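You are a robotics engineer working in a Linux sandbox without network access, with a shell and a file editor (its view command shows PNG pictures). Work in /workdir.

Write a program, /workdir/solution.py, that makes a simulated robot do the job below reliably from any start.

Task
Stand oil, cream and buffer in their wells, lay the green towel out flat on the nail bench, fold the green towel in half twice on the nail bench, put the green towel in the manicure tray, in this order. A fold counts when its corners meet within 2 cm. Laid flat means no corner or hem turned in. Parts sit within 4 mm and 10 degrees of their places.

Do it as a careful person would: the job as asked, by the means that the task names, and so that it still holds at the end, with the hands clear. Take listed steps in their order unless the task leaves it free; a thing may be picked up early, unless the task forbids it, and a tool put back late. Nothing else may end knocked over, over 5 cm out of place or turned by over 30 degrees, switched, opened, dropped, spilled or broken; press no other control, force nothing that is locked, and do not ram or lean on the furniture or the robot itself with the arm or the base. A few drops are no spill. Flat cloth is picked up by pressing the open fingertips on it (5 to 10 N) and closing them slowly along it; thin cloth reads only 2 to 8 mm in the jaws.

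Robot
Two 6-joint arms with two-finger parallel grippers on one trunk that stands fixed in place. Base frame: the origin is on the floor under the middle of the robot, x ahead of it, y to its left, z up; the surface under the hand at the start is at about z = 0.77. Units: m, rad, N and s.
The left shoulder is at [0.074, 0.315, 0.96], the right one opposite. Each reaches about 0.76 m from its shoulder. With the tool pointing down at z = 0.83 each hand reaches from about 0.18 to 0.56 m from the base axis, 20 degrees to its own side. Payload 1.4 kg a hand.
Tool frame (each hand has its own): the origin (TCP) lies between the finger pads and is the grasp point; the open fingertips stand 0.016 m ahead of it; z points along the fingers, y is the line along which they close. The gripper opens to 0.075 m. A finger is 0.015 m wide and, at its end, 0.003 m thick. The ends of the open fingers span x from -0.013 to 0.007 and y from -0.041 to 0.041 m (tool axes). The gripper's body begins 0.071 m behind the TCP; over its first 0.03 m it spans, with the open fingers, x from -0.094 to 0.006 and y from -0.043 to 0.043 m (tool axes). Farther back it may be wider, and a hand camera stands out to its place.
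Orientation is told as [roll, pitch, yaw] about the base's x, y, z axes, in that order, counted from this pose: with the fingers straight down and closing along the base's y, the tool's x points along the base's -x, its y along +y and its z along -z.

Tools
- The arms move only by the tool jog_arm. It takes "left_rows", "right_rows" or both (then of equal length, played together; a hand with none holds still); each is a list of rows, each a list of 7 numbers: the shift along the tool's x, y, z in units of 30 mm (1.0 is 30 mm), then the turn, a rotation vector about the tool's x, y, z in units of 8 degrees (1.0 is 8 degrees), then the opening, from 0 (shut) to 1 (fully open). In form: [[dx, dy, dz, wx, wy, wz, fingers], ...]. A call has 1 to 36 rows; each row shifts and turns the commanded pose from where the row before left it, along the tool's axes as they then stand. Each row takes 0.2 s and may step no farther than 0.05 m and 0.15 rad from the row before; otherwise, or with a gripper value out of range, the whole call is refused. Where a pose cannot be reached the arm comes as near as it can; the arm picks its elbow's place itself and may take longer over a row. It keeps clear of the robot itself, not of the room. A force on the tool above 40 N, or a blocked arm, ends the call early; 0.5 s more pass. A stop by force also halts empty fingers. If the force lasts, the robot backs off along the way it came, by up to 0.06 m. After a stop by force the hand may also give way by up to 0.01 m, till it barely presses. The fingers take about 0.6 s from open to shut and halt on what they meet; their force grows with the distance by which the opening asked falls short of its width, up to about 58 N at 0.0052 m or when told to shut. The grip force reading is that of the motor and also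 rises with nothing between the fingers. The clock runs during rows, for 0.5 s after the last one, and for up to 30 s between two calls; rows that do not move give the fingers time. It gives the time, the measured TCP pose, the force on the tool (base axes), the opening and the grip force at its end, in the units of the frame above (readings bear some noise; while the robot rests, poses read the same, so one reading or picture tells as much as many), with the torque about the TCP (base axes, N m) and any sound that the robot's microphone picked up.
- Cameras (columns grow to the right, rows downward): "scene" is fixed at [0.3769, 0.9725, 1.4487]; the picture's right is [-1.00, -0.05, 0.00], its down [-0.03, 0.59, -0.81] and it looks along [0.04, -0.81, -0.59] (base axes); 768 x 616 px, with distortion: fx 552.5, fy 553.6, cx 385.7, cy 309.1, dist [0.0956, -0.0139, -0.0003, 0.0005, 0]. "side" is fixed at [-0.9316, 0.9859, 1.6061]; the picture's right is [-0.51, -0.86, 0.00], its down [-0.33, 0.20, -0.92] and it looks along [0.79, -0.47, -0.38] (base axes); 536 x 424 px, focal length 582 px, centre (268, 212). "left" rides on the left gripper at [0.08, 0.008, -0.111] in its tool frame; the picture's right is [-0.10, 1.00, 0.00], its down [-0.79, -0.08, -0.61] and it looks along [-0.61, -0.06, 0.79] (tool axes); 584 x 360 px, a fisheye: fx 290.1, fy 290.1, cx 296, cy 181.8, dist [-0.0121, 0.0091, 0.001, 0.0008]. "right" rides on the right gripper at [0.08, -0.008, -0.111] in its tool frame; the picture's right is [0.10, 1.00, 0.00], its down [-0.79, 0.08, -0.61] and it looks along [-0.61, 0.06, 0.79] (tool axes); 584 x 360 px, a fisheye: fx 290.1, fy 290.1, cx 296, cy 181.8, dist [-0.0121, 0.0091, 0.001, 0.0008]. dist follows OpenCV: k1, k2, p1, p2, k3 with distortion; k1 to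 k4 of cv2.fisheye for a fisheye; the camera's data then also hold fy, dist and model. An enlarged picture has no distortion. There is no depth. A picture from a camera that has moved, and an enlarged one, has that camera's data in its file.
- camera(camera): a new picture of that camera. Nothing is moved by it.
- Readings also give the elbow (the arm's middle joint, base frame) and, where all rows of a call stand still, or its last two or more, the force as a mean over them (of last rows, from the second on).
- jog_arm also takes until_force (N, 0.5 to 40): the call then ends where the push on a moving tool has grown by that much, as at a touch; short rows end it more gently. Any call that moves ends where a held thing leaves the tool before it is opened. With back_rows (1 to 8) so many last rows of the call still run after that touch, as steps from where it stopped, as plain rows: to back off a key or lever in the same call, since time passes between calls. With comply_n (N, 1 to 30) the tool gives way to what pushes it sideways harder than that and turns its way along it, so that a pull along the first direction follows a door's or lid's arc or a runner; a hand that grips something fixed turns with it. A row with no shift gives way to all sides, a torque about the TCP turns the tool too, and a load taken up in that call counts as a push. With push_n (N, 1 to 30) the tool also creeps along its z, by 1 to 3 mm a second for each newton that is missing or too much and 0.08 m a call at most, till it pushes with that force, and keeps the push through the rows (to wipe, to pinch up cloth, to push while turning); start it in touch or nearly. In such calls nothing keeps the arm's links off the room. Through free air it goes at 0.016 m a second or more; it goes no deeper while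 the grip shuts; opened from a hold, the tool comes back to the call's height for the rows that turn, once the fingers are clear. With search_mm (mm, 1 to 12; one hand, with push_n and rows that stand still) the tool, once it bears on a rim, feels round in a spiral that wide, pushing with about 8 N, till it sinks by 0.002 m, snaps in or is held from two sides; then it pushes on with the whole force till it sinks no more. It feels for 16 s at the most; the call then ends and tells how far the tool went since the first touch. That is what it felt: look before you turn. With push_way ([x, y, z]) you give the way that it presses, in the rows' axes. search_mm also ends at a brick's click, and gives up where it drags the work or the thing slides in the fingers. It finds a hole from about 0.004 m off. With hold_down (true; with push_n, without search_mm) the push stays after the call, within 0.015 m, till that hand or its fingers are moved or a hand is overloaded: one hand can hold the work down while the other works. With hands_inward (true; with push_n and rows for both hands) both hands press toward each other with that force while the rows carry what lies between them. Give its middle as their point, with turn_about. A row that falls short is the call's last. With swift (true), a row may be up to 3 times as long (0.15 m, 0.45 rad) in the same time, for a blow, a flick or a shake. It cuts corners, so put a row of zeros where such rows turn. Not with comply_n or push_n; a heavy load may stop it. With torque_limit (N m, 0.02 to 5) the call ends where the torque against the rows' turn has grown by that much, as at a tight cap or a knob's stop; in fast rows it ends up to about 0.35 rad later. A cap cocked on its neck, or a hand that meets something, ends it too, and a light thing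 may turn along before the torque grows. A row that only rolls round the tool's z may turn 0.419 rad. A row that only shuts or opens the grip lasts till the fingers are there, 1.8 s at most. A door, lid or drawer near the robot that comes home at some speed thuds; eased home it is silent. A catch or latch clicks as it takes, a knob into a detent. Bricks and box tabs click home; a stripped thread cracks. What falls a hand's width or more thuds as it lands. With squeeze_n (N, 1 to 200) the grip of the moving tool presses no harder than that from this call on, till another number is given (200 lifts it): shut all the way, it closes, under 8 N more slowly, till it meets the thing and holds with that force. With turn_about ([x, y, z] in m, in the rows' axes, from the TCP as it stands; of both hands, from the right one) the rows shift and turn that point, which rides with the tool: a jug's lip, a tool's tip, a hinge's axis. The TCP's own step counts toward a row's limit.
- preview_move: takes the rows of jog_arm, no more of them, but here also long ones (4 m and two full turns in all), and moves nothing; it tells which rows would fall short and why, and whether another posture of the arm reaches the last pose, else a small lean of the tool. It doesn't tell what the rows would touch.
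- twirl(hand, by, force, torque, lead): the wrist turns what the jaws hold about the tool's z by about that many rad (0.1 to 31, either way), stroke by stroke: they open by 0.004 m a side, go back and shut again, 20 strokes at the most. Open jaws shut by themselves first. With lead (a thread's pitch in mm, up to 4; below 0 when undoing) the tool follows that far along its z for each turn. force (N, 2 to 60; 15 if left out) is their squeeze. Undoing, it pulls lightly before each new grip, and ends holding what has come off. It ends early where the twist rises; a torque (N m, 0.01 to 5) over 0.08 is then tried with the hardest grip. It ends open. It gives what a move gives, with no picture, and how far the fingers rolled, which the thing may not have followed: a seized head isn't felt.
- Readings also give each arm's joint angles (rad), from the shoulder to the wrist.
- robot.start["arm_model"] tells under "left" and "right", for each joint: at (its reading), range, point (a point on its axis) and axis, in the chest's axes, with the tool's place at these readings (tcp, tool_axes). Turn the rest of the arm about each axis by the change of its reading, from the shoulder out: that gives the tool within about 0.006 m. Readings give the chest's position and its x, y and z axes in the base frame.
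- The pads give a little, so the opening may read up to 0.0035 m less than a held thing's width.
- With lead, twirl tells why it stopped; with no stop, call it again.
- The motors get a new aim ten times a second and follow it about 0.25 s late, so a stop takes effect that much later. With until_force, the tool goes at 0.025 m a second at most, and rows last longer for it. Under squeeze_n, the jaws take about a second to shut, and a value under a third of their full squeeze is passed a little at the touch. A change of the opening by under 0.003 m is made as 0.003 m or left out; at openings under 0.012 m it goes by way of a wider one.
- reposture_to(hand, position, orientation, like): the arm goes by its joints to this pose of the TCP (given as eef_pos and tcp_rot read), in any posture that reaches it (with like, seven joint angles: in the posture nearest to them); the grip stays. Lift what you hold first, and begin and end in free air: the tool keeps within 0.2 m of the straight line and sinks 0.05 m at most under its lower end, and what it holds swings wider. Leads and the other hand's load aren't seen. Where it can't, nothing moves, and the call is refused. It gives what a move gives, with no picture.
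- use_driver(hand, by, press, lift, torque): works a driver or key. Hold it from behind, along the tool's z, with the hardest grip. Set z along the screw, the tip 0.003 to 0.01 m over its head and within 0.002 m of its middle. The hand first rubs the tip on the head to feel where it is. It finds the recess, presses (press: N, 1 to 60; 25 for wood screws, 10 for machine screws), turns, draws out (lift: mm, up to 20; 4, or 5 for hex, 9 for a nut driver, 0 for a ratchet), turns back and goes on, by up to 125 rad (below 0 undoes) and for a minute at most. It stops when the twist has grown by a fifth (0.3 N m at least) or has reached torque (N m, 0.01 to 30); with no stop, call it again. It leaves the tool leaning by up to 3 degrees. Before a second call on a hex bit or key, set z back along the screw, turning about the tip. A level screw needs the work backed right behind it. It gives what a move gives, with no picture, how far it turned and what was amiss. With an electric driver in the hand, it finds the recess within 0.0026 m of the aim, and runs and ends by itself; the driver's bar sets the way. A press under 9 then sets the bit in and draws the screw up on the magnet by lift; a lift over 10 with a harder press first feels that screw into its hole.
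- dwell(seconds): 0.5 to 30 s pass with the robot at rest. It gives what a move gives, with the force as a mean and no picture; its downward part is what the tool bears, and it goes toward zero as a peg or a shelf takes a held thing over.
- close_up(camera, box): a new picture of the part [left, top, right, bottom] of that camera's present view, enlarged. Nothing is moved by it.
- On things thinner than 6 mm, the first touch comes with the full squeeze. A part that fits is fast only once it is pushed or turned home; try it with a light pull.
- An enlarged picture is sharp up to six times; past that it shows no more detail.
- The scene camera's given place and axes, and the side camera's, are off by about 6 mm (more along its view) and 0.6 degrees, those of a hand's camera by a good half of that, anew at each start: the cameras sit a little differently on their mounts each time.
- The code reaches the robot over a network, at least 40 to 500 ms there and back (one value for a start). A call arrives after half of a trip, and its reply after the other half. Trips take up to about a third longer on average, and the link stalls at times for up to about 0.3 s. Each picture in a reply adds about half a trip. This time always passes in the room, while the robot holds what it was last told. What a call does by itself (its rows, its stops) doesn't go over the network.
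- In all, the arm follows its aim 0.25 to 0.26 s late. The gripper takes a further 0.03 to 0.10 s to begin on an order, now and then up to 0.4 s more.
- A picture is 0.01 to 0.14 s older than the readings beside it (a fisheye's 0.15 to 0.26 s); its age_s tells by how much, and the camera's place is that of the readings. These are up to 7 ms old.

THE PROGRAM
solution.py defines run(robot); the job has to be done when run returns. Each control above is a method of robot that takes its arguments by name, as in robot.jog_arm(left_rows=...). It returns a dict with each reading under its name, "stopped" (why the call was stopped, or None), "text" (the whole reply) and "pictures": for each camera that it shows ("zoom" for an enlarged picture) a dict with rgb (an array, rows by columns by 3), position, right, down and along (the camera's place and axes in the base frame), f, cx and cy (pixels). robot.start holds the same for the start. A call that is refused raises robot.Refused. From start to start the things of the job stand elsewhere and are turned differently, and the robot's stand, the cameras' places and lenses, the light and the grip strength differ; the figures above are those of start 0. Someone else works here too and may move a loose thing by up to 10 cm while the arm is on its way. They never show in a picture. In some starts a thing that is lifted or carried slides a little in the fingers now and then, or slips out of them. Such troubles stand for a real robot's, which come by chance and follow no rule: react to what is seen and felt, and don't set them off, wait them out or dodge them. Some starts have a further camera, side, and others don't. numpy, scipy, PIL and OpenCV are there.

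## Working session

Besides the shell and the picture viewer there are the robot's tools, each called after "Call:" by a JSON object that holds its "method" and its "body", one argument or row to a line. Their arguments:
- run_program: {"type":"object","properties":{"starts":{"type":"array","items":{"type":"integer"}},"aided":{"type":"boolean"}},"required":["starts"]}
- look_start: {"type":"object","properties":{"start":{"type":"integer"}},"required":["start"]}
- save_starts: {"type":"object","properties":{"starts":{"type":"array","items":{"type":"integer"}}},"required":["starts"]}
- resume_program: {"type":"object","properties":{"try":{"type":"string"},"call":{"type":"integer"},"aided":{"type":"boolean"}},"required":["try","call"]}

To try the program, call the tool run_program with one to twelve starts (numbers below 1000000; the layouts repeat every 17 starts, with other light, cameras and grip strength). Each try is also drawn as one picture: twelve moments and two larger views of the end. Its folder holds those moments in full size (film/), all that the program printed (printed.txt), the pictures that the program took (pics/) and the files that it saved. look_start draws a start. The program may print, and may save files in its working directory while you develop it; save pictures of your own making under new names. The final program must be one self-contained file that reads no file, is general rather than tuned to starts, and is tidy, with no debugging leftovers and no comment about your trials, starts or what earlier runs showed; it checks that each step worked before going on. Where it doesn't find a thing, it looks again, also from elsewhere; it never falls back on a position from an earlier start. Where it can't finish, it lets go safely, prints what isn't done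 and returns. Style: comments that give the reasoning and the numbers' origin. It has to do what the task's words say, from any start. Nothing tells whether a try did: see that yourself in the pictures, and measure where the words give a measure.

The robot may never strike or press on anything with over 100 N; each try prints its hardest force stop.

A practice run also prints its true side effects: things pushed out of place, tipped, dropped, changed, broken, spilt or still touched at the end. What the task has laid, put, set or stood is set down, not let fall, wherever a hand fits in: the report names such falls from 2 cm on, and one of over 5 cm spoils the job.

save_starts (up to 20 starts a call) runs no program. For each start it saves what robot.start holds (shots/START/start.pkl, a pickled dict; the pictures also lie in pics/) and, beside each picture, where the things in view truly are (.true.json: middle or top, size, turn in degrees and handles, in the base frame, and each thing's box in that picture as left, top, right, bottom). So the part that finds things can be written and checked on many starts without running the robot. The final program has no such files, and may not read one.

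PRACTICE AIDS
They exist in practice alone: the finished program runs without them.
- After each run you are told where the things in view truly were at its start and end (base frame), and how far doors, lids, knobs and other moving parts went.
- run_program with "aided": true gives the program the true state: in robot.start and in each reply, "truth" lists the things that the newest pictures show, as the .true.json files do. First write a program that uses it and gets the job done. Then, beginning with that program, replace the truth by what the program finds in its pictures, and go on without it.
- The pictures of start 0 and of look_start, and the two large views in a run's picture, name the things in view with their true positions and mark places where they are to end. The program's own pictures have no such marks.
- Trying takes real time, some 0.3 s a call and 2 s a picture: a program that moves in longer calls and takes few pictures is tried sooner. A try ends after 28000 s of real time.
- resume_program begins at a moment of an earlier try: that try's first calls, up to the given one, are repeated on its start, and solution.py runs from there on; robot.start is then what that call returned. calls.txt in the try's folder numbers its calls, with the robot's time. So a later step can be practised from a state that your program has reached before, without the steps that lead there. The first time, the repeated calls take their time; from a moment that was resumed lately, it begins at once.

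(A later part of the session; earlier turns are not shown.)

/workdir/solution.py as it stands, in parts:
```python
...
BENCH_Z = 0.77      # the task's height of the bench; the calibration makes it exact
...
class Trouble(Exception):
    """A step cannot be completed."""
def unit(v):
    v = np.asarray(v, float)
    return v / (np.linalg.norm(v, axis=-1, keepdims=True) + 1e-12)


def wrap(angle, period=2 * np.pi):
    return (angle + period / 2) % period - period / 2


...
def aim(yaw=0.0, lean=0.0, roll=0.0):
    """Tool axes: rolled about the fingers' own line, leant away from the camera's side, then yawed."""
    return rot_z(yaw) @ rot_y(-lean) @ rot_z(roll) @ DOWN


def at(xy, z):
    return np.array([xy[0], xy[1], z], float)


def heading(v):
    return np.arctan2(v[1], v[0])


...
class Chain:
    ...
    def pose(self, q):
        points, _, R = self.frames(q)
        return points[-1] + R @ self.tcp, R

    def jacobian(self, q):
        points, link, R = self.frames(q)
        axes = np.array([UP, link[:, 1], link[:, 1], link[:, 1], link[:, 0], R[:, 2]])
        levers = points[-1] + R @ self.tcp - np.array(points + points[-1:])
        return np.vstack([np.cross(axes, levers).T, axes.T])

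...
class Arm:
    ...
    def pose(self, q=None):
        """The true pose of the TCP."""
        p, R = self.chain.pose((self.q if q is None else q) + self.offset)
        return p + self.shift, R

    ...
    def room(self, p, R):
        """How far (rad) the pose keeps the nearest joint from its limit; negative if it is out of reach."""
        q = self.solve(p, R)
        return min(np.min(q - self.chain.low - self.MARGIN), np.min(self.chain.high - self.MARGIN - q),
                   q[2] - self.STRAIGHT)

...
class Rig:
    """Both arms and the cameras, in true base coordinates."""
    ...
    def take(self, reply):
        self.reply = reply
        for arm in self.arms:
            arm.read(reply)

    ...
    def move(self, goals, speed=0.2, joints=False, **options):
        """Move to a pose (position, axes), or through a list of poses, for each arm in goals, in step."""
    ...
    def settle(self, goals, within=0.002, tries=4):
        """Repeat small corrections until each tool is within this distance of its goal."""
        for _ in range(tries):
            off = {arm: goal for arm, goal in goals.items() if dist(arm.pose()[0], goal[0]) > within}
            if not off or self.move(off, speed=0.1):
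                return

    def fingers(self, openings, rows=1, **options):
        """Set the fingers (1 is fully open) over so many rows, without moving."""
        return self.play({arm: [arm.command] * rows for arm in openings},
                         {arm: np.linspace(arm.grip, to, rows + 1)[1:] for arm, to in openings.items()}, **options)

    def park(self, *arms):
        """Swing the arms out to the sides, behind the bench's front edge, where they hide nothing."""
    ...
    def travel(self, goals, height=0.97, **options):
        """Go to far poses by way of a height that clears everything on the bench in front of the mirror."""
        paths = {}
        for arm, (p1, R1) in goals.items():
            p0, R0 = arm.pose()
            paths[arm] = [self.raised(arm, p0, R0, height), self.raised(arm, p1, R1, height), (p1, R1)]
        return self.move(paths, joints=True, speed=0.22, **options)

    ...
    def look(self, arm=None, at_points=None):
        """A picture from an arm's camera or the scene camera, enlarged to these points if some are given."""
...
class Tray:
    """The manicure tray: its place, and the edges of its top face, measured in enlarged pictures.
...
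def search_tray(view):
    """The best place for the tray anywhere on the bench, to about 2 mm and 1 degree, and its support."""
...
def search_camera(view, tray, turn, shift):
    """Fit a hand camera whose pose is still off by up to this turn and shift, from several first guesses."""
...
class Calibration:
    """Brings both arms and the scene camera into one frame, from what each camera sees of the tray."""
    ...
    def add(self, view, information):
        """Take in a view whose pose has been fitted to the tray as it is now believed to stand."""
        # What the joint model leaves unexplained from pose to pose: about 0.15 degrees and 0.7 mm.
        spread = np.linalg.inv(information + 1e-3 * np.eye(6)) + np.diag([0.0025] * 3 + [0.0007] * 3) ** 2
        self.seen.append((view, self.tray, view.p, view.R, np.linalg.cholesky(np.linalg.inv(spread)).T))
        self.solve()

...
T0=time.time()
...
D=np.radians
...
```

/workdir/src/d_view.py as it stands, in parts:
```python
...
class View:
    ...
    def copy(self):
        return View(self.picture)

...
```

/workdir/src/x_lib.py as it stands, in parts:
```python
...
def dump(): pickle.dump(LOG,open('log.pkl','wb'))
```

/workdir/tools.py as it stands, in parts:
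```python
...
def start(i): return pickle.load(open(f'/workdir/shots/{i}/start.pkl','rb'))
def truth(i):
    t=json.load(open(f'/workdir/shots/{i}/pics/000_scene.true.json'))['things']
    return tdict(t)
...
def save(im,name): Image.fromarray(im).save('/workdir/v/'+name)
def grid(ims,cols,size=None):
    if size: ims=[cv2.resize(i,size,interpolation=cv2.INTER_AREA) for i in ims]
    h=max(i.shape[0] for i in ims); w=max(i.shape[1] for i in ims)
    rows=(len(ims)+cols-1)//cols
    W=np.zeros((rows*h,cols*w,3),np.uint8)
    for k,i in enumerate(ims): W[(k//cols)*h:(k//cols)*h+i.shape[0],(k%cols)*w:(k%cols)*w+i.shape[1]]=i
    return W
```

```bash
cd /workdir && for s in 2 4 7 8 12 15; do echo "== $s"; cut -c1-230 runs/007_start$s/log.txt; done; ls runs/007_start2; ls -la --time-style=full-iso runs/007_start*/log.txt runs/007_start*/cal.pkl
```

```text
== 2
  41.1   79   worst [1.4 1.3 1.3 2.7 0.5 1.1 1. ]
  51.4  108  press right [ 0.9  1.2 20.8] [-1.5 -0.3 16.2] lean 0
  56.8  133  pinched [('right', 0.0161)] [[0.451, -0.174, 0.773], [0.313, -0.245, 0.773], [0.355, -0.226, 0.835], [0.527, -0.266, 0.848]] open 0.19
  61.8  154  hang 0.0135 [[0.51, 0.166, 0.957], [0.464, 0.124, 0.988], [0.425, 0.146, 1.107], [0.524, 0.169, 0.948]] open 0.09
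  74.2  192  laid [[0.5, 0.026, 0.784], [0.448, -0.059, 0.787], [0.417, -0.155, 0.796], [0.488, 0.045, 0.773]] open 0.29
  86.9  216  press left [-0.3  1.9  4.5] [ 7.1 -3.8  7.9] lean 10
  93.6  243  pinched [('left', 0.0034)] [[0.52, 0.025, 0.798], [0.447, -0.047, 0.783], [0.417, -0.154, 0.796], [0.499, 0.049, 0.775]] open 0.29
  97.8  258  hang 0.0034 [[0.454, 0.088, 1.023], [0.455, 0.039, 0.793], [0.509, 0.025, 0.848], [0.499, 0.117, 1.185]] open 0.14
 124.8  346  laid [[0.457, 0.089, 0.773], [0.476, -0.152, 0.777], [0.428, -0.1, 0.779], [0.513, 0.156, 0.778]] open 0.31
 133.8  364  press left [-0.2  0.   8.1] [ 7.7 -6.6 10.5] lean 0
 133.8  364  press right [1.8 0.7 6.8] [-3.1 -0.5  5.5] lean 0
 146.7  430  pinched [('left', 0.0031), ('right', 0.0021)] [[0.462, 0.089, 0.773], [0.465, -0.146, 0.779], [0.428, -0.1, 0.78], [0.523, 0.149, 0.776]] open 0.29
 151.0  446 tent [ 6.2 -6.   2. ] [ 1.9  7.2 -1.2] [[0.596, 0.121, 1.01], [0.586, -0.161, 1.011], [0.495, -0.038, 0.82], [0.6, 0.21, 1.026]] open 0.23
 162.5  473 tri [[0.461, 0.165, 0.774], [0.361, -0.132, 0.773], [0.473, -0.054, 0.773], [0.348, 0.253, 0.786]] open 0.48
== 4
  40.3   74   worst [0.2 1.1 1.7 1.6 1.2 1.4 1.7]
  51.0   96  press right [ 0.2  0.5 13. ] [ 0.1 -1.1  7.3] lean 0
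  55.1  121  pinched [('right', 0.0175)] [[0.396, -0.319, 0.773], [0.286, -0.359, 0.731], [0.316, -0.39, 0.85], [0.548, -0.322, 0.773]] open 0.22
  59.8  143  hang 0.0158 [[0.465, 0.046, 1.127], [0.467, -0.006, 1.029], [0.426, -0.053, 1.148], [0.505, 0.067, 1.035]] open 0.13
  71.8  192  laid [[0.492, -0.233, 0.773], [0.484, -0.223, 0.774], [0.406, -0.348, 0.786], [0.52, -0.116, 0.773]] open 0.26
== 7
  35.9   71   worst [1.1 0.9 1.6 2.  1.5 0.8 1.5]
  44.4   92  press right [ 0.3  0.7 19.6] [-4.5 -0.6 21.8] lean 0
  46.3  101 stopped: stopped in row 3 (right hand): the held thing left the tool; the commanded pose is now the measured one
  50.0  117  pinched [('right', 0.0088)] [[0.441, -0.197, 0.773], [0.318, -0.283, 0.773], [0.329, -0.265, 0.811], [0.513, -0.338, 0.811]] open 0.20
  54.4  136  hang 0.0083 [[0.507, 0.176, 0.892], [0.446, 0.095, 0.993], [0.468, 0.089, 1.09], [0.478, 0.018, 0.98]] open 0.13
  65.8  170  laid [[0.469, 0.098, 0.777], [0.434, -0.069, 0.781], [0.406, -0.191, 0.787], [0.516, -0.124, 0.772]] open 0.33
  75.3  190  press left [2.6 2.4 1.1] [0.5 2.2 5. ] lean 0
  83.7  218  pinched [('left', 0.0)] [[0.474, 0.099, 0.779], [0.434, -0.069, 0.78], [0.406, -0.191, 0.787], [0.516, -0.124, 0.772]] open 0.33
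  87.5  221  hang 0.0 [[0.474, 0.099, 0.779], [0.434, -0.069, 0.78], [0.406, -0.191, 0.787], [0.516, -0.124, 0.772]] open 0.33
 109.1  257  laid [[0.474, 0.099, 0.779], [0.434, -0.069, 0.78], [0.406, -0.191, 0.787], [0.516, -0.124, 0.772]] open 0.33
 122.2  278  press left [1.2 0.2 0.7] [-2.8  2.3  3.9] lean 0
 122.2  278  press right [2.  1.  2.8] [ 1.3 -0.8  6.4] lean 0
 131.0  315  pinched [('left', 0.0034), ('right', 0.0)] [[0.472, 0.101, 0.826], [0.434, -0.068, 0.781], [0.402, -0.195, 0.788], [0.515, -0.124, 0.772]] open 0.31
 135.2  331 tent [ 1.3 -1.2 -1.7] [-8.4 -0.2 -4.5] [[0.54, 0.157, 1.042], [0.468, 0.094, 0.778], [0.529, -0.121, 0.788], [0.561, 0.19, 0.828]] open 0.32
 145.6  362 tri [[0.324, 0.151, 0.782], [0.468, 0.095, 0.775], [0.531, -0.121, 0.791], [0.538, 0.188, 0.786]] open 0.42
== 8
  37.1   75   worst [1.  1.1 2.2 2.2 1.3 1.6 1.5]
  47.4  102  press right [-2.9 -0.9 14.6] [-0.9 -0.9 12.3] lean 0
  51.3  123  pinched [('right', 0.0084)] [[0.462, -0.327, 0.773], [0.316, -0.35, 0.773], [0.364, -0.327, 0.816], [0.527, -0.473, 0.797]] open 0.21
  56.1  144  hang 0.0079 [[0.517, 0.136, 0.875], [0.427, 0.103, 0.988], [0.429, 0.093, 1.101], [0.417, 0.014, 0.975]] open 0.13
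  67.8  181  laid [[0.522, 0.086, 0.778], [0.392, -0.124, 0.773], [0.412, -0.204, 0.785], [0.445, -0.137, 0.773]] open 0.32
  78.9  205  press left [0.4 1.7 5.6] [ 1.1 -0.9  5.7] lean 12
  89.5  240 stopped: stopped in row 4 (left hand): the held thing left the tool; the commanded pose is now the measured one
  89.5  240  pinched [('left', 0.0)] [[0.529, 0.084, 0.777], [0.392, -0.124, 0.773], [0.413, -0.206, 0.786], [0.445, -0.137, 0.773]] open 0.33
  93.4  245  hang 0.0 [[0.529, 0.084, 0.777], [0.392, -0.124, 0.773], [0.413, -0.206, 0.786], [0.445, -0.137, 0.773]] open 0.33
 116.5  281  laid [[0.529, 0.084, 0.777], [0.392, -0.124, 0.773], [0.413, -0.206, 0.786], [0.445, -0.137, 0.773]] open 0.33
 129.6  306  press left [ 1.3 -0.4  5.4] [ 5.8 -2.2  7.8] lean 16
 129.6  306  press right [-0.1 -0.3  2.6] [-0.1 -0.1  4.7] lean 0
 135.4  346  pinched [('left', 0.0034), ('right', 0.0034)] [[0.524, 0.089, 0.812], [0.404, -0.103, 0.793], [0.397, -0.198, 0.805], [0.445, -0.137, 0.773]] open 0.30
 139.3  362 tent [ 3.6 -5.7 -0.1] [-0.3  4.6 -5.7] [[0.538, 0.109, 1.049], [0.568, -0.122, 1.057], [0.554, -0.177, 0.849], [0.574, 0.069, 0.828]] open 0.13
 155.5  411 tri [[0.329, 0.161, 0.778], [0.301, -0.124, 0.776], [0.517, -0.175, 0.773], [0.59, 0.094, 0.783]] open 0.74
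== 12
  40.5   76   worst [0.1 0.4 1.5 1.8 2.  1.7 1.2]
  50.0  101  press right [-1.6 -0.9 16.1] [ 1.7 -1.7 11.3] lean 0
  55.1  121  pinched [('right', 0.0101)] [[0.512, -0.251, 0.773], [0.363, -0.264, 0.773], [0.409, -0.249, 0.819], [0.585, -0.412, 0.791]] open 0.22
  60.1  138  hang 0.0092 [[0.566, 0.141, 0.895], [0.509, 0.201, 1.004], [0.499, 0.189, 1.118], [0.515, 0.168, 0.977]] open 0.09
  78.0  183  laid [[0.59, 0.141, 0.776], [0.459, -0.017, 0.773], [0.471, -0.126, 0.78], [0.508, 0.016, 0.773]] open 0.41
  89.8  204  press left [ 6.1 -2.2  2.7] [ 6.2 -2.6  6.8] lean 20
  99.8  241  pinched [('left', 0.0056)] [[0.572, 0.135, 0.795], [0.459, -0.017, 0.773], [0.471, -0.127, 0.78], [0.507, 0.016, 0.773]] open 0.41
 103.6  254  hang 0.0036 [[0.513, 0.091, 1.197], [0.45, 0.051, 0.873], [0.586, 0.031, 0.793], [0.522, 0.143, 1.027]] open 0.11
 128.9  334  laid [[0.523, 0.221, 0.773], [0.459, -0.022, 0.773], [0.513, -0.169, 0.773], [0.526, 0.112, 0.772]] open 0.52
 140.6  354  press left [0.3 0.8 1.2] [ 2.5 -1.4  5.8] lean 0
 140.6  354  press right [ 1.1  0.7 -2.8] [-1.5 -0.5  4.3] lean 0
 150.6  405  pinched [('left', 0.0073), ('right', 0.0)] [[0.52, 0.258, 0.807], [0.458, -0.019, 0.773], [0.514, -0.168, 0.773], [0.527, 0.115, 0.773]] open 0.52
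 154.8  418 tent [ 1.5 -1.7 -3.1] [-2.3  0.  -4.4] [[0.552, 0.224, 1.015], [0.523, 0.164, 0.773], [0.602, -0.046, 0.773], [0.596, 0.286, 0.795]] open 0.29
 167.0  451 tri [[0.365, 0.233, 0.773], [0.505, 0.153, 0.773], [0.61, -0.039, 0.773], [0.51, 0.27, 0.799]] open 0.41
== 15
  38.7   78   worst [ 0.3  1.3  1.3  2.2  5.3  2.9 11.3]
  49.0  103  press right [-2.8  0.5 15.6] [-1.3 -0.3 14.6] lean 0
  50.9  113 stopped: stopped in row 2 (right hand): the held thing left the tool; the commanded pose is now the measured one
  54.5  130  pinched [('right', 0.0161)] [[0.359, -0.287, 0.773], [0.23, -0.269, 0.73], [0.263, -0.353, 0.855], [0.485, -0.412, 0.792]] open 0.23
  59.0  150  hang 0.0136 [[0.418, 0.051, 1.123], [0.356, -0.029, 1.012], [0.363, -0.061, 1.149], [0.442, 0.094, 1.038]] open 0.15
  75.6  214  laid [[0.464, -0.226, 0.773], [0.351, -0.164, 0.78], [0.34, -0.326, 0.773], [0.51, -0.108, 0.773]] open 0.29
  91.7  252  press left [ 3.3 -5.3  8.7] [ 2.2 -2.3  4.9] lean 38
 102.4  287  pinched [('left', 0.0)] [[0.465, -0.226, 0.773], [0.355, -0.169, 0.78], [0.34, -0.326, 0.773], [0.51, -0.108, 0.773]] open 0.29
 107.1  292  hang 0.0 [[0.465, -0.226, 0.773], [0.355, -0.169, 0.78], [0.34, -0.326, 0.773], [0.51, -0.108, 0.773]] open 0.29
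cal.pkl
calls.txt
film
film.png
log.txt
pics
printed.txt
s01_lay1.pkl
s02_c1pre.pkl
s03_c1shut.pkl
s04_hang1.pkl
s05_hang1h.pkl
s06_hang1r.pkl
s07_lay2.pkl
s08_c2pre.pkl
s09_c2pre.pkl
s10_c2shut.pkl
s11_c2shut.pkl
s12_tent.pkl
s13_tentL.pkl
s14_tri.pkl
solution.py
-rw-r--r-- 1 agent agent  804 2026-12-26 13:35:00.679267077 +0000 runs/007_start12/cal.pkl
-rw-r--r-- 1 agent agent 1533 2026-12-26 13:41:15.652225805 +0000 runs/007_start12/log.txt
-rw-r--r-- 1 agent agent  804 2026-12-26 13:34:48.702398163 +0000 runs/007_start15/cal.pkl
-rw-r--r-- 1 agent agent  979 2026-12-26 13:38:22.708489881 +0000 runs/007_start15/log.txt
-rw-r--r-- 1 agent agent  804 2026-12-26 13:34:56.821638710 +0000 runs/007_start2/cal.pkl
-rw-r--r-- 1 agent agent 1532 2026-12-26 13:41:30.585052712 +0000 runs/007_start2/log.txt
-rw-r--r-- 1 agent agent  804 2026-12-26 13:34:52.922687442 +0000 runs/007_start4/cal.pkl
-rw-r--r-- 1 agent agent  516 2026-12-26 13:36:50.738536196 +0000 runs/007_start4/log.txt
-rw-r--r-- 1 agent agent  804 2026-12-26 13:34:41.950437821 +0000 runs/007_start7/cal.pkl
-rw-r--r-- 1 agent agent 1650 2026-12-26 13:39:33.316795593 +0000 runs/007_start7/log.txt
-rw-r--r-- 1 agent agent  804 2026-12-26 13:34:59.722733894 +0000 runs/007_start8/cal.pkl
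-rw-r--r-- 1 agent agent 1670 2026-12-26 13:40:35.898928565 +0000 runs/007_start8/log.txt
```

```bash
cd /workdir && cat > showsn.py <<'E'
import sys,glob,pickle,cv2,numpy as np
from tools import *
def sheet(run,pat='*',cols=5,size=(400,330),name='sheet.png'):
    ims=[]
    for f in sorted(glob.glob(f'runs/{run}/s[0-9]*_{pat}.pkl')):
        d=pickle.load(open(f,'rb')); im=d['pic']['rgb']
        s=min(size[0]/im.shape[1],size[1]/im.shape[0]); im=cv2.resize(im,None,fx=s,fy=s,interpolation=cv2.INTER_AREA).copy()
        cv2.putText(im,f.split('/')[-1][:-4],(4,14),0,0.5,(255,255,0),1); ims.append(im)
    save(grid(ims,cols),name)
if __name__=='__main__': sheet(sys.argv[1],*(sys.argv[2:3]))
E
python3 -c "
from showsn import *
sheet('007_start12',name='a.png'); sheet('007_start8',name='b.png')"
```

```text
(no output)
```

View /workdir/v/a.png

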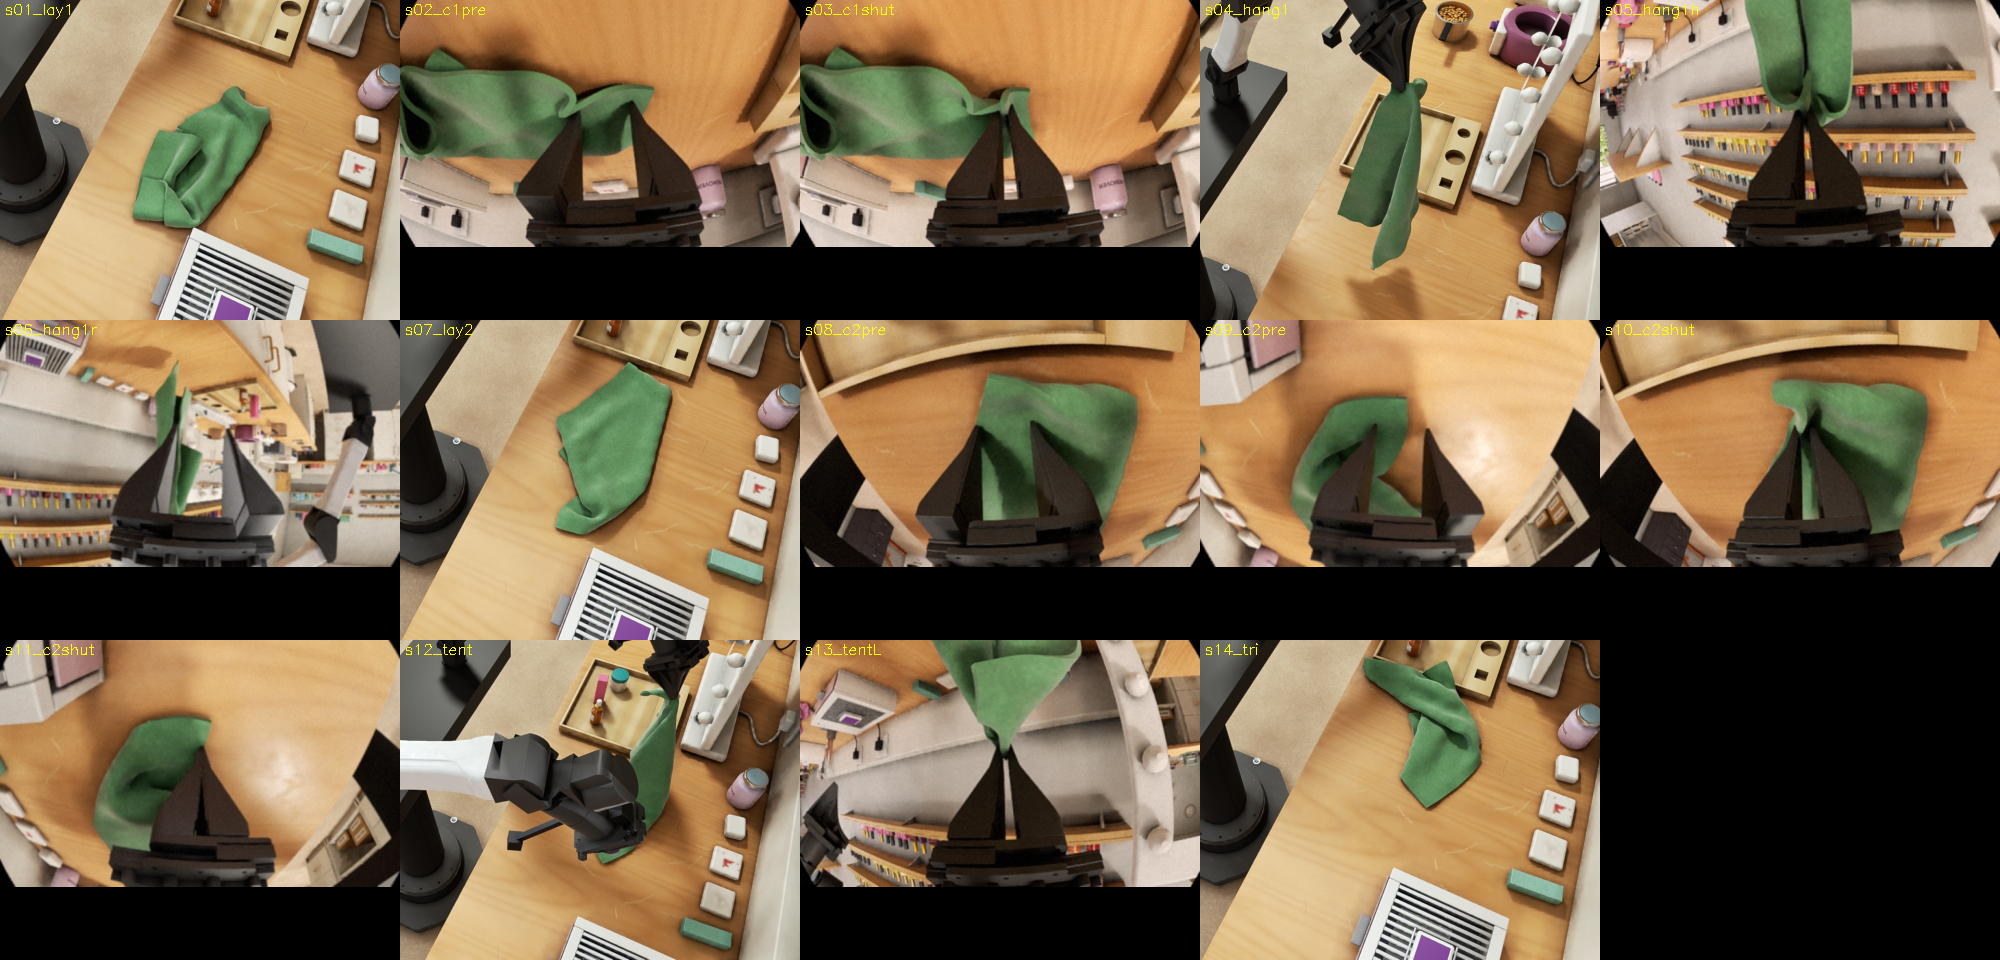

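View /workdir/v/b.png

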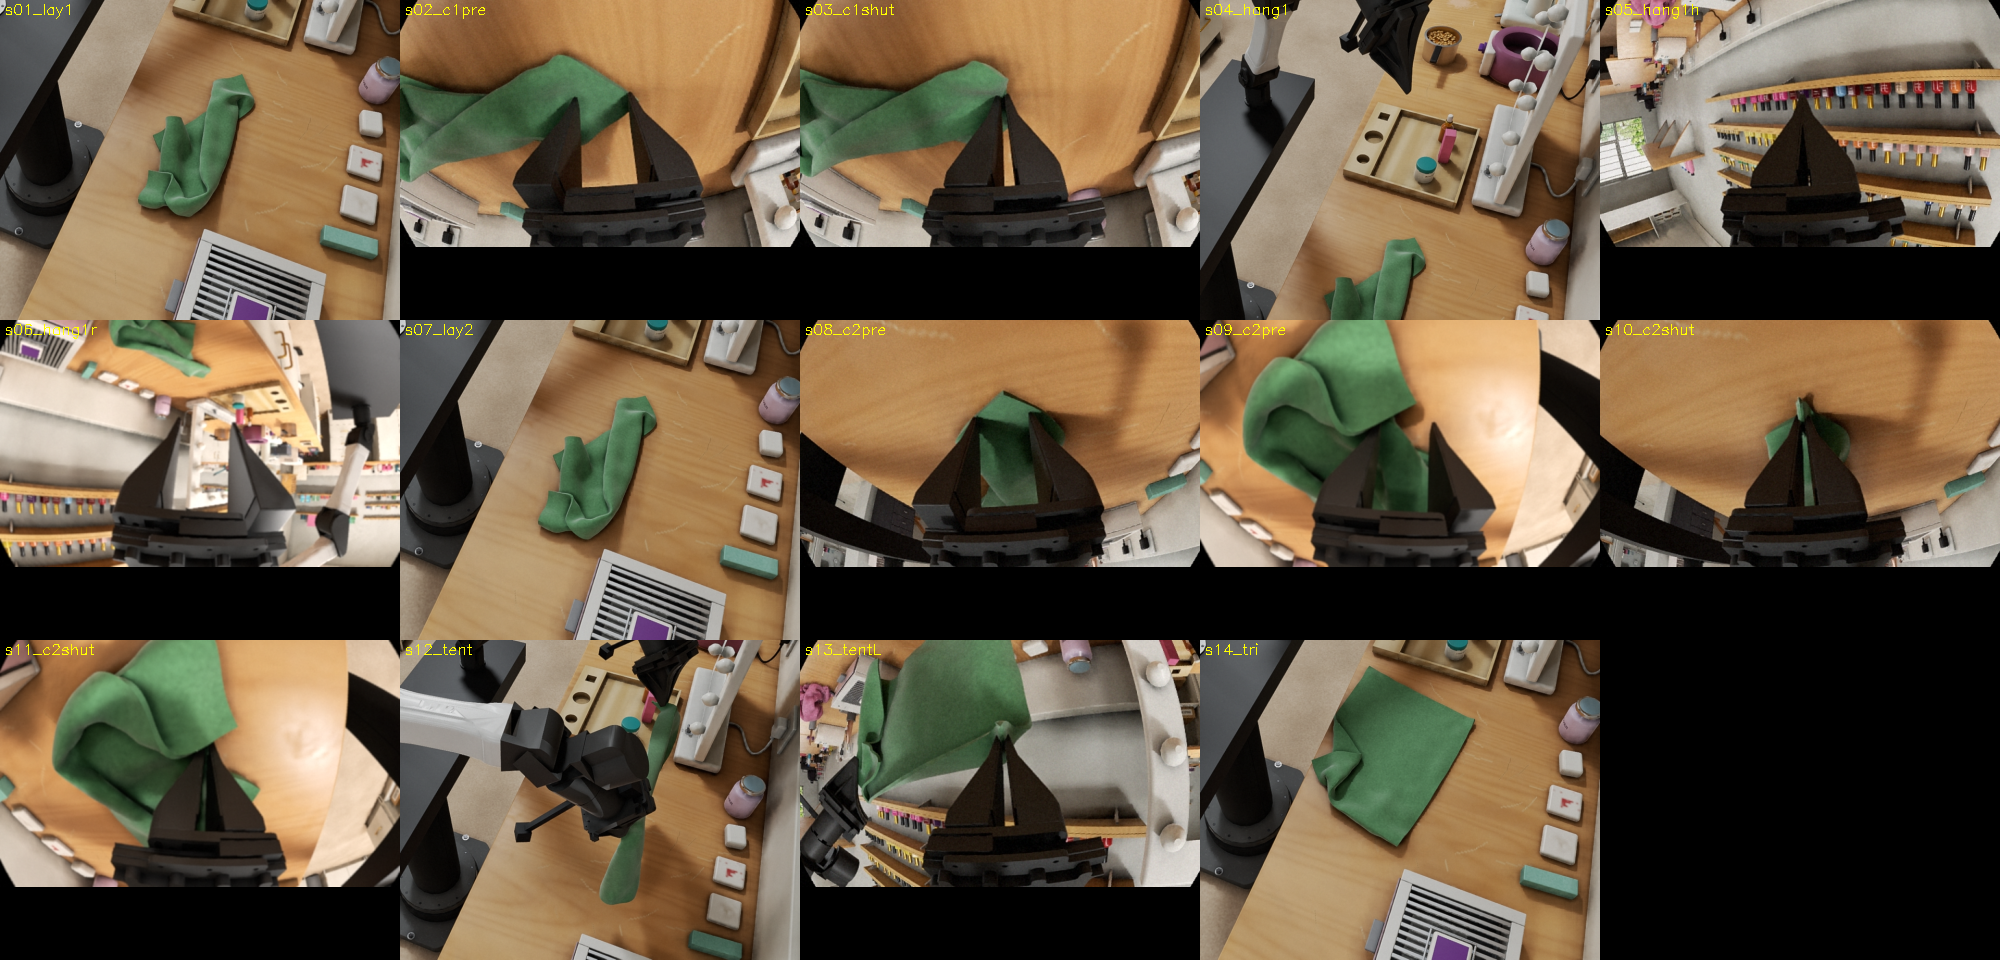

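```bash
cd /workdir && tail -4 runs/007_start8/calls.txt | cut -c1-200; python3 -c "
from tools import *
d=pickle.load(open('runs/007_start8/s14_tri.pkl','rb')); print(d['towel'])
for i in range(17):
    t=truth(i); s=start(i); b=t['nail bench_top']; tr=t['manicure tray']; p=s['pictures']['scene']['position']
    ex=[v for k,v in t.items() if 'extractor' in k]
    print(i,'edge %.3f'%(b['top'][0]-0.215),'by %.3f'%b['top'][1],'turn',b.get('turn'),'tray',tr['centre'][:2],tr.get('turn'),'cam',np.round(p,2),'side' in s['pictures'],[(e['centre'],e.get('turn')) for e in ex if 'centre' in e][:1])
print(b)
"
```

```text
66 150.2 s jog_arm
67 151.6 s jog_arm
68 155.5 s jog_arm
69 155.7 s close_up
{'name': 'green towel', 'centre': [0.43, -0.058, 0.777], 'corners': [[0.519, -0.238, 0.785], [0.59, 0.094, 0.783], [0.329, 0.161, 0.778], [0.301, -0.124, 0.776]], 'top_z': 0.808, 'own_corners': [[0.329, 0.161, 0.778], [0.301, -0.124, 0.776], [0.517, -0.175, 0.773], [0.59, 0.094, 0.783]], 'lies_open': 0.74}
0 edge 0.307 by 0.065 turn None tray [0.47, 0.443] None cam [0.38 0.97 1.45] True [([0.531, -0.44, 0.799], None)]
1 edge 0.307 by -0.085 turn None tray [0.469, 0.364] None cam [0.49 0.86 1.47] True []
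2 edge 0.307 by 0.065 turn None tray [0.467, 0.395] None cam [ 0.72 -0.65  1.53] True []
3 edge 0.357 by -0.085 turn None tray [0.519, 0.248] None cam [ 0.59 -0.86  1.42] True []
4 edge 0.307 by -0.085 turn None tray [0.468, 0.244] None cam [ 0.57 -0.71  1.64] True []
5 edge 0.307 by 0.015 turn None tray [0.467, 0.345] None cam [ 0.65 -0.57  1.66] True []
6 edge 0.307 by -0.035 turn None tray [0.467, 0.283] None cam [ 0.45 -0.78  1.47] True []
7 edge 0.307 by 0.015 turn None tray [0.462, 0.329] None cam [ 0.49 -0.5   1.74] True []
8 edge 0.307 by -0.035 turn None tray [0.462, 0.344] None cam [ 0.54 -0.62  1.68] True []
9 edge 0.357 by -0.085 turn None tray [0.517, 0.245] None cam [ 0.7  -0.65  1.66] True []
10 edge 0.407 by -0.035 turn None tray [0.561, 0.281] None cam [ 0.7  -0.52  1.76] True []
11 edge 0.357 by 0.015 turn None tray [0.522, 0.326] None cam [0.56 0.61 1.72] True []
12 edge 0.357 by 0.065 turn None tray [0.517, 0.395] None cam [ 0.59 -0.48  1.73] True []
13 edge 0.357 by 0.065 turn None tray [0.517, 0.395] None cam [0.48 0.8  1.61] True []
14 edge 0.307 by -0.035 turn None tray [0.464, 0.388] None cam [ 0.71 -0.6   1.69] True []
15 edge 0.257 by -0.085 turn None tray [0.417, 0.245] None cam [ 0.68 -0.68  1.56] True []
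16 edge 0.357 by -0.085 turn None tray [0.52, 0.241] None cam [ 0.78 -0.66  1.62] True []
{'name': 'nail bench', 'top': [0.572, -0.085, 0.77], 'size': [1.4, 0.43], 'yaw': -90.0}
```

```bash
cd /workdir && python3 -c "
from tools import *
print(sorted(set((truth(int(i))['nail bench_top']['yaw'],truth(int(i))['nail bench_top']['top'][2]) for i in os.listdir('shots') if i.isdigit())))
for i in (0,17,34,1,18,35): t=truth(i); print(i,t['nail bench_top']['top'],t['manicure tray']['centre'],t['manicure tray']['yaw'])
print([ (k,{a:b for a,b in v.items() if a not in('name',)}) for k,v in truth(0).items() if 'towel' in k or 'tray' in k])
"
cat > src/x_dev.py <<'E'

# ---- development only
import pickle, time, os
np.set_printoptions(precision=4,suppress=True,linewidth=200)
RIG=[None]; LOG=[]; T0=time.time(); D=np.radians
def log(*a):
    r=RIG[0]
    with open('log.txt','a') as f: print('%6.1f %4d #%d'%(r.reply.get('time',0) if r else 0,time.time()-T0,r.robot.n if r else 0),*a,file=f)
def mm(v): return np.round(np.asarray(v)*1000,1)
def true(name,rig=None):
    for t in (rig or RIG[0]).robot.truth:
        if t['name']==name and 'top' not in t: return t
def keep(name,obj): pickle.dump(obj,open(name+'.pkl','wb'))
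def cal_state(rig): return [(a.offset,a.shift,a.mount_turn,a.mount_shift) for a in rig.arms],rig.scene_turn,rig.scene_shift
def set_cal(rig,st):
    for a,s in zip(rig.arms,st[0]): a.offset,a.shift,a.mount_turn,a.mount_shift=s
    rig.scene_turn,rig.scene_shift=st[1:]
class Rec:
    """counts calls, keeps the truth and the readings"""
    def __init__(s,robot,start=None,n=0):
        s.r=robot; s.start=start or robot.start; s.n=n; s.Refused=robot.Refused; s.truth=robot.start.get('truth',[]); s.rows=[]
    def __getattr__(s,name):
        f=getattr(s.r,name)
        def call(**k):
            r=f(**k); s.n+=1
            if r.get('truth'):
                new={(t['name'],'top' in t) for t in r['truth']}
                s.truth=list(r['truth'])+[t for t in s.truth if (t['name'],'top' in t) not in new]
            return r
        return call
def sid(robot):
    p=np.array(robot.start['pictures']['scene']['position']); return '%s'%('_'.join('%.4f'%v for v in p))
def checkpoint(rig,tag,**extra):
    st={k:v for k,v in rig.robot.start.items()}
    keep('ck_'+tag,dict(start=st,n=rig.robot.n,cal=cal_state(rig),cmd=[(a.command,a.grip) for a in rig.arms],**extra)); log('checkpoint',tag)
def resumed(robot,path):
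    d=pickle.load(open(path,'rb')); rig=RIG[0]=Rig(Rec(robot,d['start'],d['n'])); set_cal(rig,d['cal'])
    now=robot.start if 'left_eef_pos' in robot.start else rig.robot.dwell(seconds=0.5)
    rig.take(now)
    for a,c in zip(rig.arms,d['cmd']):
        a.command,a.grip=c if c[0] is not None else (a.q+a.SAG,c[1])
    return rig,d
def variant(name):
    k=0
    while True:
        try: os.close(os.open('/workdir/cache/var_%s_%d'%(name,k),os.O_CREAT|os.O_EXCL)); return k
        except FileExistsError: k+=1
def dev_calibrate(rig):
    """calibrate, or take it from the cache of this very start (development only)"""
    L,R=rig.arms
    key='/workdir/cache/%s.pkl'%sid(rig.robot)
    if os.path.exists(key):
        st,tp,ty=pickle.load(open(key,'rb')); set_cal(rig,st); log('cached'); return Tray(tp[:2],ty)
    rig.park()
    v=rig.look(); tray,s=search_tray(v)
    cal=Calibration(rig,tray)
    v=rig.look(None,tray.box(0.02,0.09)); n,info=search_camera(v,tray,0.015,0.01); cal.add(v,info)
    x,y=tray.p[:2]; d=np.radians
    poses=[(L,(-0.04,0,0.97),0,12),(L,(-0.04,-0.07,0.96),45,15),(L,(-0.08,-0.28,0.95),5,15),
      (R,(-0.03,-0.2,0.96),50,15),(R,(0.0,-0.22,0.93),15,30),(R,(-0.08,-0.3,0.95),75,10)]
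    last=None
    for arm,(dx,dy,z),yaw,lean in poses:
        p=np.array([x+dx,y+dy,z])
        for more in range(0,40,3):
            Rt=aim(d(yaw),d(lean+more))
            if arm.room(p,Rt)>0: break
        else: log('skip'); continue
        if last and last is not arm: rig.park(last)
        rig.travel({arm:(p,Rt)},rest=2)
        v=rig.look(arm)
        n,info=search_camera(v,cal.tray,*((0.2,0.03) if last is not arm else (0.06,0.012))); last=arm
        cal.add(v,info)
    log('  worst',cal.worst.round(1))
    T=true('manicure tray')
    if T:
        e=at(np.array(T['centre'][:2])-cal.tray.p[:2],0)
        for a in rig.arms: a.shift=a.shift+e
        rig.scene_shift=rig.scene_shift+e; cal.tray=Tray(T['centre'][:2],cal.tray.yaw)
    st=(cal_state(rig),cal.tray.p,cal.tray.yaw); keep('cal',st)
    pickle.dump(st,open(key,'wb'))
    return cal.tray
def corners(rig=None): return np.array(true('green towel',rig)['own_corners'])
def tw():
    t=true('green towel')
    return (str(t['own_corners'])+' open %.2f top %.3f'%(t['lies_open'],t['top_z'])+str({k:v for k,v in t.items() if k not in('name','centre','corners','top_z','own_corners','lies_open')} or '')) if t else ''
def keepview(v,tag):
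    rig=RIG[0]; LOG.append(0)
    pickle.dump(dict(tag=tag,cam=v.arm.name if v.arm else 'scene',pic=v.picture,p=v.p,R=v.R,towel=true('green towel'),poses=[a.pose() for a in rig.arms],gaps=[a.gap for a in rig.arms]),open('s%03d_%s.pkl'%(len(LOG),tag),'wb')); return v
def snap(rig,tag,arm=None,pts=None): return keepview(rig.look(arm,pts),tag)
E
python3 - <<'E'
import pickle
st=pickle.load(open('/workdir/shots/8/start.pkl','rb')); cal=pickle.load(open('/workdir/runs/007_start8/cal.pkl','rb'))
pickle.dump(dict(start=st,n=68,cal=cal[0],cmd=[(None,0.5),(None,0.5)]),open('/workdir/cache/ck8.pkl','wb'))
E
cat > src/x_exp.py <<'E'
def orient(arm,p,yaw=None,lean0=0,maxlean=90):
    """least lean that reaches p; yaw None: radial"""
    rad=heading(p-arm.chain.base)
    ys=[rad] if yaw is None else [yaw+np.sign(wrap(rad-yaw))*D(k) for k in range(0,90,10)]
    for y in ys:
        for l in range(int(lean0),maxlean+1,2):
            if arm.room(p,aim(y,D(l)))>0.03 and (p[2]>0.85 or arm.room(p+[0,0,0.05],aim(y,D(l)))>0): return aim(y,D(l))
    raise Trouble('reach %s %s'%(arm.name,p))
def tipz(R): return max(-(R@[x,0,0.016])[2] for x in(-0.004,0.003))
KD=[]
def note(a):
    KD.append((a.name,a.command.copy(),a.q.copy(),a.force.copy(),np.array(RIG[0].reply[a.name+'_moment']),a.chain.jacobian(a.q))); keep('kd',KD)
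def pinch(rig,goals,opening=0.5,press=0.008,tag=None):
    G={}
    for arm,(xy,yaw) in goals.items():
        R=orient(arm,at(xy,0.785),yaw,0,42); G[arm]=(at(np.array(xy)-0.016*R[:2,2],BENCH_Z+tipz(R)),R)
        arm.grip=opening
    up={a:(p+[0,0,0.05],R) for a,(p,R) in G.items()}
    rig.travel(up,height=0.9)
    rig.move({a:(p+[0,0,0.012],R) for a,(p,R) in G.items()},speed=0.1)
    rig.settle({a:(p+[0,0,0.012],R) for a,(p,R) in G.items()},0.003,2)
    for a in G: note(a)
    rig.move({a:(p-[0,0,press-0.004],R) for a,(p,R) in G.items()},speed=0.06,free=False)
    for a in G: note(a); log(' press',a.name,mm(a.pose()[0]-G[a][0]),a.force,'lean %.0f tilt %.1f'%(np.degrees(np.arccos(-G[a][1][2,2])),np.degrees(a.pose()[1][2,1])))
    if tag:
        for a in G: snap(rig,tag+'pre',a)
    while rig.fingers({a:0 for a in G},rows=6): pass
    for a in G: log(' shut',a.name,mm(a.pose()[0]-G[a][0]),a.force,a.gap)
    if tag:
        for a in G: snap(rig,tag+'shut',a)
    rig.move(up,speed=0.1)
    log(' pinched',[(a.name,a.gap) for a in G],tw())
    return G
def release(rig,*arms,opening=0.5):
    rig.fingers({a:opening for a in arms},rows=3); log(' open',tw())
    rig.move({a:(a.pose()[0]+[0,0,0.06],a.pose()[1]) for a in arms}); rig.park(*arms)
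def toward(c,k,a,b):
    """point a along the hem to the next corner and b along the other hem"""
    return c[k,:2]+a*unit(c[(k+1)%4,:2]-c[k,:2])+b*unit(c[(k-1)%4,:2]-c[k,:2])
E
cat > src/x_run.py <<'E'
def run(robot):
    rig,d=resumed(robot,'/workdir/cache/ck8.pkl'); L,R=rig.arms
    fx=0.307; yc=-0.04
    box=np.array([[fx+a,yc+b,0.77] for a in(-0.03,0.45) for b in(-0.28,0.28)])
    c=corners(); log(tw())
    h=unit(c[3,:2]-c[2,:2]); yaw=heading(h)-np.pi/2
    pinch(rig,{L:(toward(c,3,0.015,0.028),yaw),R:(toward(c,2,0.028,0.015),yaw)},0.45,0.012,tag='p')
    w=0.112; x=fx+0.33
    rig.move({a:[(np.array([x-0.08,yc+a.side*w,0.95]),aim(D(-10*a.side),D(35))),(np.array([x,yc+a.side*w,1.09]),aim(D(-10*a.side),D(60)))] for a in rig.arms},rest=4); log('hang',L.force,R.force,tw())
    snap(rig,'hang',None,np.array([[x+a,yc+b,z] for a in(-.2,.2) for b in(-.2,.2) for z in(0.8,1.1)])); snap(rig,'hangL',L)
    rig.move({a:[(np.array([x,yc+a.side*w,1.04]),aim(D(-10*a.side),D(55))),(np.array([fx+0.14,yc+a.side*w,0.89]),aim(D(-5*a.side),D(20))),(np.array([fx+0.035,yc+a.side*w,0.795]),aim(0,0))] for a in rig.arms},speed=0.15)
    log('down',[mm(a.pose()[0]) for a in rig.arms],tw())
    release(rig,L,R); log('flat',tw()); snap(rig,'flat',None,box); checkpoint(rig,'flat')
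E
cat > build.sh <<'E'
#!/bin/bash
cd /workdir; cat src/[a-w]_*.py src/x_dev.py ${@:-src/x_run.py} > solution.py; python3 -c "import solution"; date
E
./build.sh src/x_exp.py src/x_run.py
```

```text
[(-90.0, 0.77)]
0 [0.522, 0.065, 0.77] [0.47, 0.443, 0.781] 4.0
17 [0.522, 0.065, 0.77] [0.47, 0.443, 0.781] 4.0
34 [0.522, 0.065, 0.77] [0.47, 0.443, 0.781] 4.0
1 [0.522, -0.085, 0.77] [0.469, 0.364, 0.781] 91.0
18 [0.522, -0.085, 0.77] [0.469, 0.364, 0.781] 91.0
35 [0.522, -0.085, 0.77] [0.469, 0.364, 0.781] 91.0
[('manicure tray', {'centre': [0.47, 0.443, 0.781], 'size': [0.272, 0.276, 0.022], 'yaw': 4.0, 'tilt': 0, 'foot_top_z': [0.77, 0.792], 'box': [227, 384, 445, 553]}), ('green towel', {'centre': [0.426, -0.219, 0.792], 'corners': [[0.344, -0.318, 0.773], [0.526, -0.29, 0.826], [0.487, -0.164, 0.776], [0.337, -0.161, 0.806]], 'top_z': 0.842, 'own_corners': [[0.457, -0.149, 0.773], [0.317, -0.203, 0.773], [0.344, -0.318, 0.773], [0.535, -0.262, 0.842]], 'lies_open': 0.26, 'box': [346, 205, 437, 257]}), ('manicure tray_top', {'top': [0.472, 0.413, 0.776], 'size': [0.26, 0.204], 'yaw': 4.0})]
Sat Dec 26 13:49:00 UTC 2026
```

Call:
{"method": "resume_program", "body": {
  "try": "007_start8",
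  "call": 68,
  "aided": true
}}

```text
start 8: the program ran to its end; ended at 193 s after 19 calls; force stops 0; side effects: none; picture: runs/008_start8/film.png
truly, at the start (base frame, m): manicure tray middle [0.462, 0.344, 0.781], turned 88.0 degrees; cuticle oil middle [0.524, 0.417, 0.817], turned 98.0 degrees; hand cream middle [0.505, 0.272, 0.799], turned 73.0 degrees; nail buffer middle [0.537, 0.346, 0.821], turned 100.0 degrees; green towel middle [0.422, -0.375, 0.795], its own corners [[0.463, -0.313, 0.773], [0.317, -0.35, 0.773], [0.337, -0.325, 0.809], [0.53, -0.469, 0.796]], 23% lying open; nail bench top [0.522, -0.035, 0.77], turned -90.0 degrees; manicure tray top [0.492, 0.343, 0.776], turned 88.0 degrees; wax pot middle [0.432, 0.74, 0.804], turned -90.0 degrees; make-up mirror middle [0.682, 0.405, 0.995], turned -90.0 degrees
truly, at the end (base frame, m): manicure tray middle [0.462, 0.344, 0.781], turned 88.0 degrees; cuticle oil middle [0.524, 0.417, 0.817], turned 98.0 degrees; hand cream middle [0.505, 0.272, 0.799], turned 73.0 degrees; nail buffer middle [0.537, 0.346, 0.821], turned 100.0 degrees; green towel middle [0.454, -0.064, 0.778], its own corners [[0.543, 0.122, 0.773], [0.601, -0.114, 0.781], [0.497, -0.116, 0.785], [0.37, 0.101, 0.784]], 61% lying open; nail bench top [0.522, -0.035, 0.77], turned -90.0 degrees; manicure tray top [0.492, 0.343, 0.776], turned 88.0 degrees; pink t-shirt middle [0.459, -0.659, 0.803], its own corners (two of the hem, then the upper outer ends) [[0.45, -0.579, 0.771], [0.46, -0.651, 0.771], [0.359, -0.707, 0.771], [0.531, -0.603, 0.771]], the middle of its top edge [0.434, -0.744, 0.775], 20% lying open; dust extractor switch middle [0.531, -0.54, 0.799], turned to -18.0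 degrees (shut -18.0, open 18.0); wax pot middle [0.432, 0.74, 0.804], turned -90.0 degrees
truly, parts that move: dust extractor switch turns from -18 (shut) to 18 (open) degrees: -18 at the start, -18 to -18 on the way, -18 at the end; make-up mirror switch turns from -18 (shut) to 18 (open) degrees: -18 at the start, -18 to -18 on the way, -18 at the end; dust extractor drawer slides from 0 (shut) to 160 (open) mm: -0 at the start, -0 to -0 on the way, -0 at the end; nail drill switch slides from 0 (shut) to 12 (open) mm: -0 at the start, -0 to -0 on the way, -0 at the end; nail cupboard right door turns from 0 (shut) to 100 (open) degrees: 0 at the start, 0 to 0 on the way, 0 at the end
```

```bash
cd /workdir && cut -c1-200 runs/008_start8/log.txt; python3 -c "
from showsn import *
sheet('008_start8',name='a.png',cols=4)"
```

```text
 155.5  378 #68 [[0.329, 0.161, 0.778], [0.301, -0.124, 0.776], [0.517, -0.175, 0.773], [0.59, 0.094, 0.783]] open 0.74 top 0.808
 166.3  400 #73  press left [ 4.6 -1.7  6.1] [ 3.5 -2.2  7.2] lean 22 tilt 0.0
 166.3  400 #73  press right [-1.9  2.8 -3.7] [1.1 0.2 4.7] lean 0 tilt 0.3
 173.9  446 #76  shut left [  7.9 -13.9   6.9] [ 2.7 -2.8  6.9] 0.0046
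 173.9  446 #76  shut right [ 1.1  8.9 -4.1] [9.3 4.  7.1] 0.0031
 176.1  462 #79  pinched [('left', 0.0043), ('right', 0.0031)] [[0.356, 0.163, 0.779], [0.31, -0.121, 0.774], [0.532, -0.157, 0.774], [0.588, 0.076, 0.797]] open 0.70 top 0.829
 179.8  478 #80 hang [-8.3  3.7 -4.3] [-4.7 -0.2 -1.3] [[0.645, 0.086, 0.837], [0.7, -0.153, 0.815], [0.739, -0.124, 1.008], [0.664, 0.077, 1.084]] open 0.15 top 1.126
 184.2  504 #83 down [array([349.4,  60.3, 801.2]), array([ 345.2, -141.8,  797.5])] [[0.548, 0.121, 0.773], [0.605, -0.119, 0.781], [0.496, -0.119, 0.785], [0.362, 0.08, 0.789]] open 0.59 top 0.808
 186.1  513 #84  open [[0.546, 0.12, 0.773], [0.604, -0.117, 0.781], [0.498, -0.118, 0.785], [0.362, 0.097, 0.78]] open 0.61 top 0.809
 192.2  528 #86 flat [[0.543, 0.122, 0.773], [0.601, -0.114, 0.781], [0.497, -0.116, 0.785], [0.37, 0.101, 0.784]] open 0.61 top 0.809
 192.2  532 #87 checkpoint flat
```

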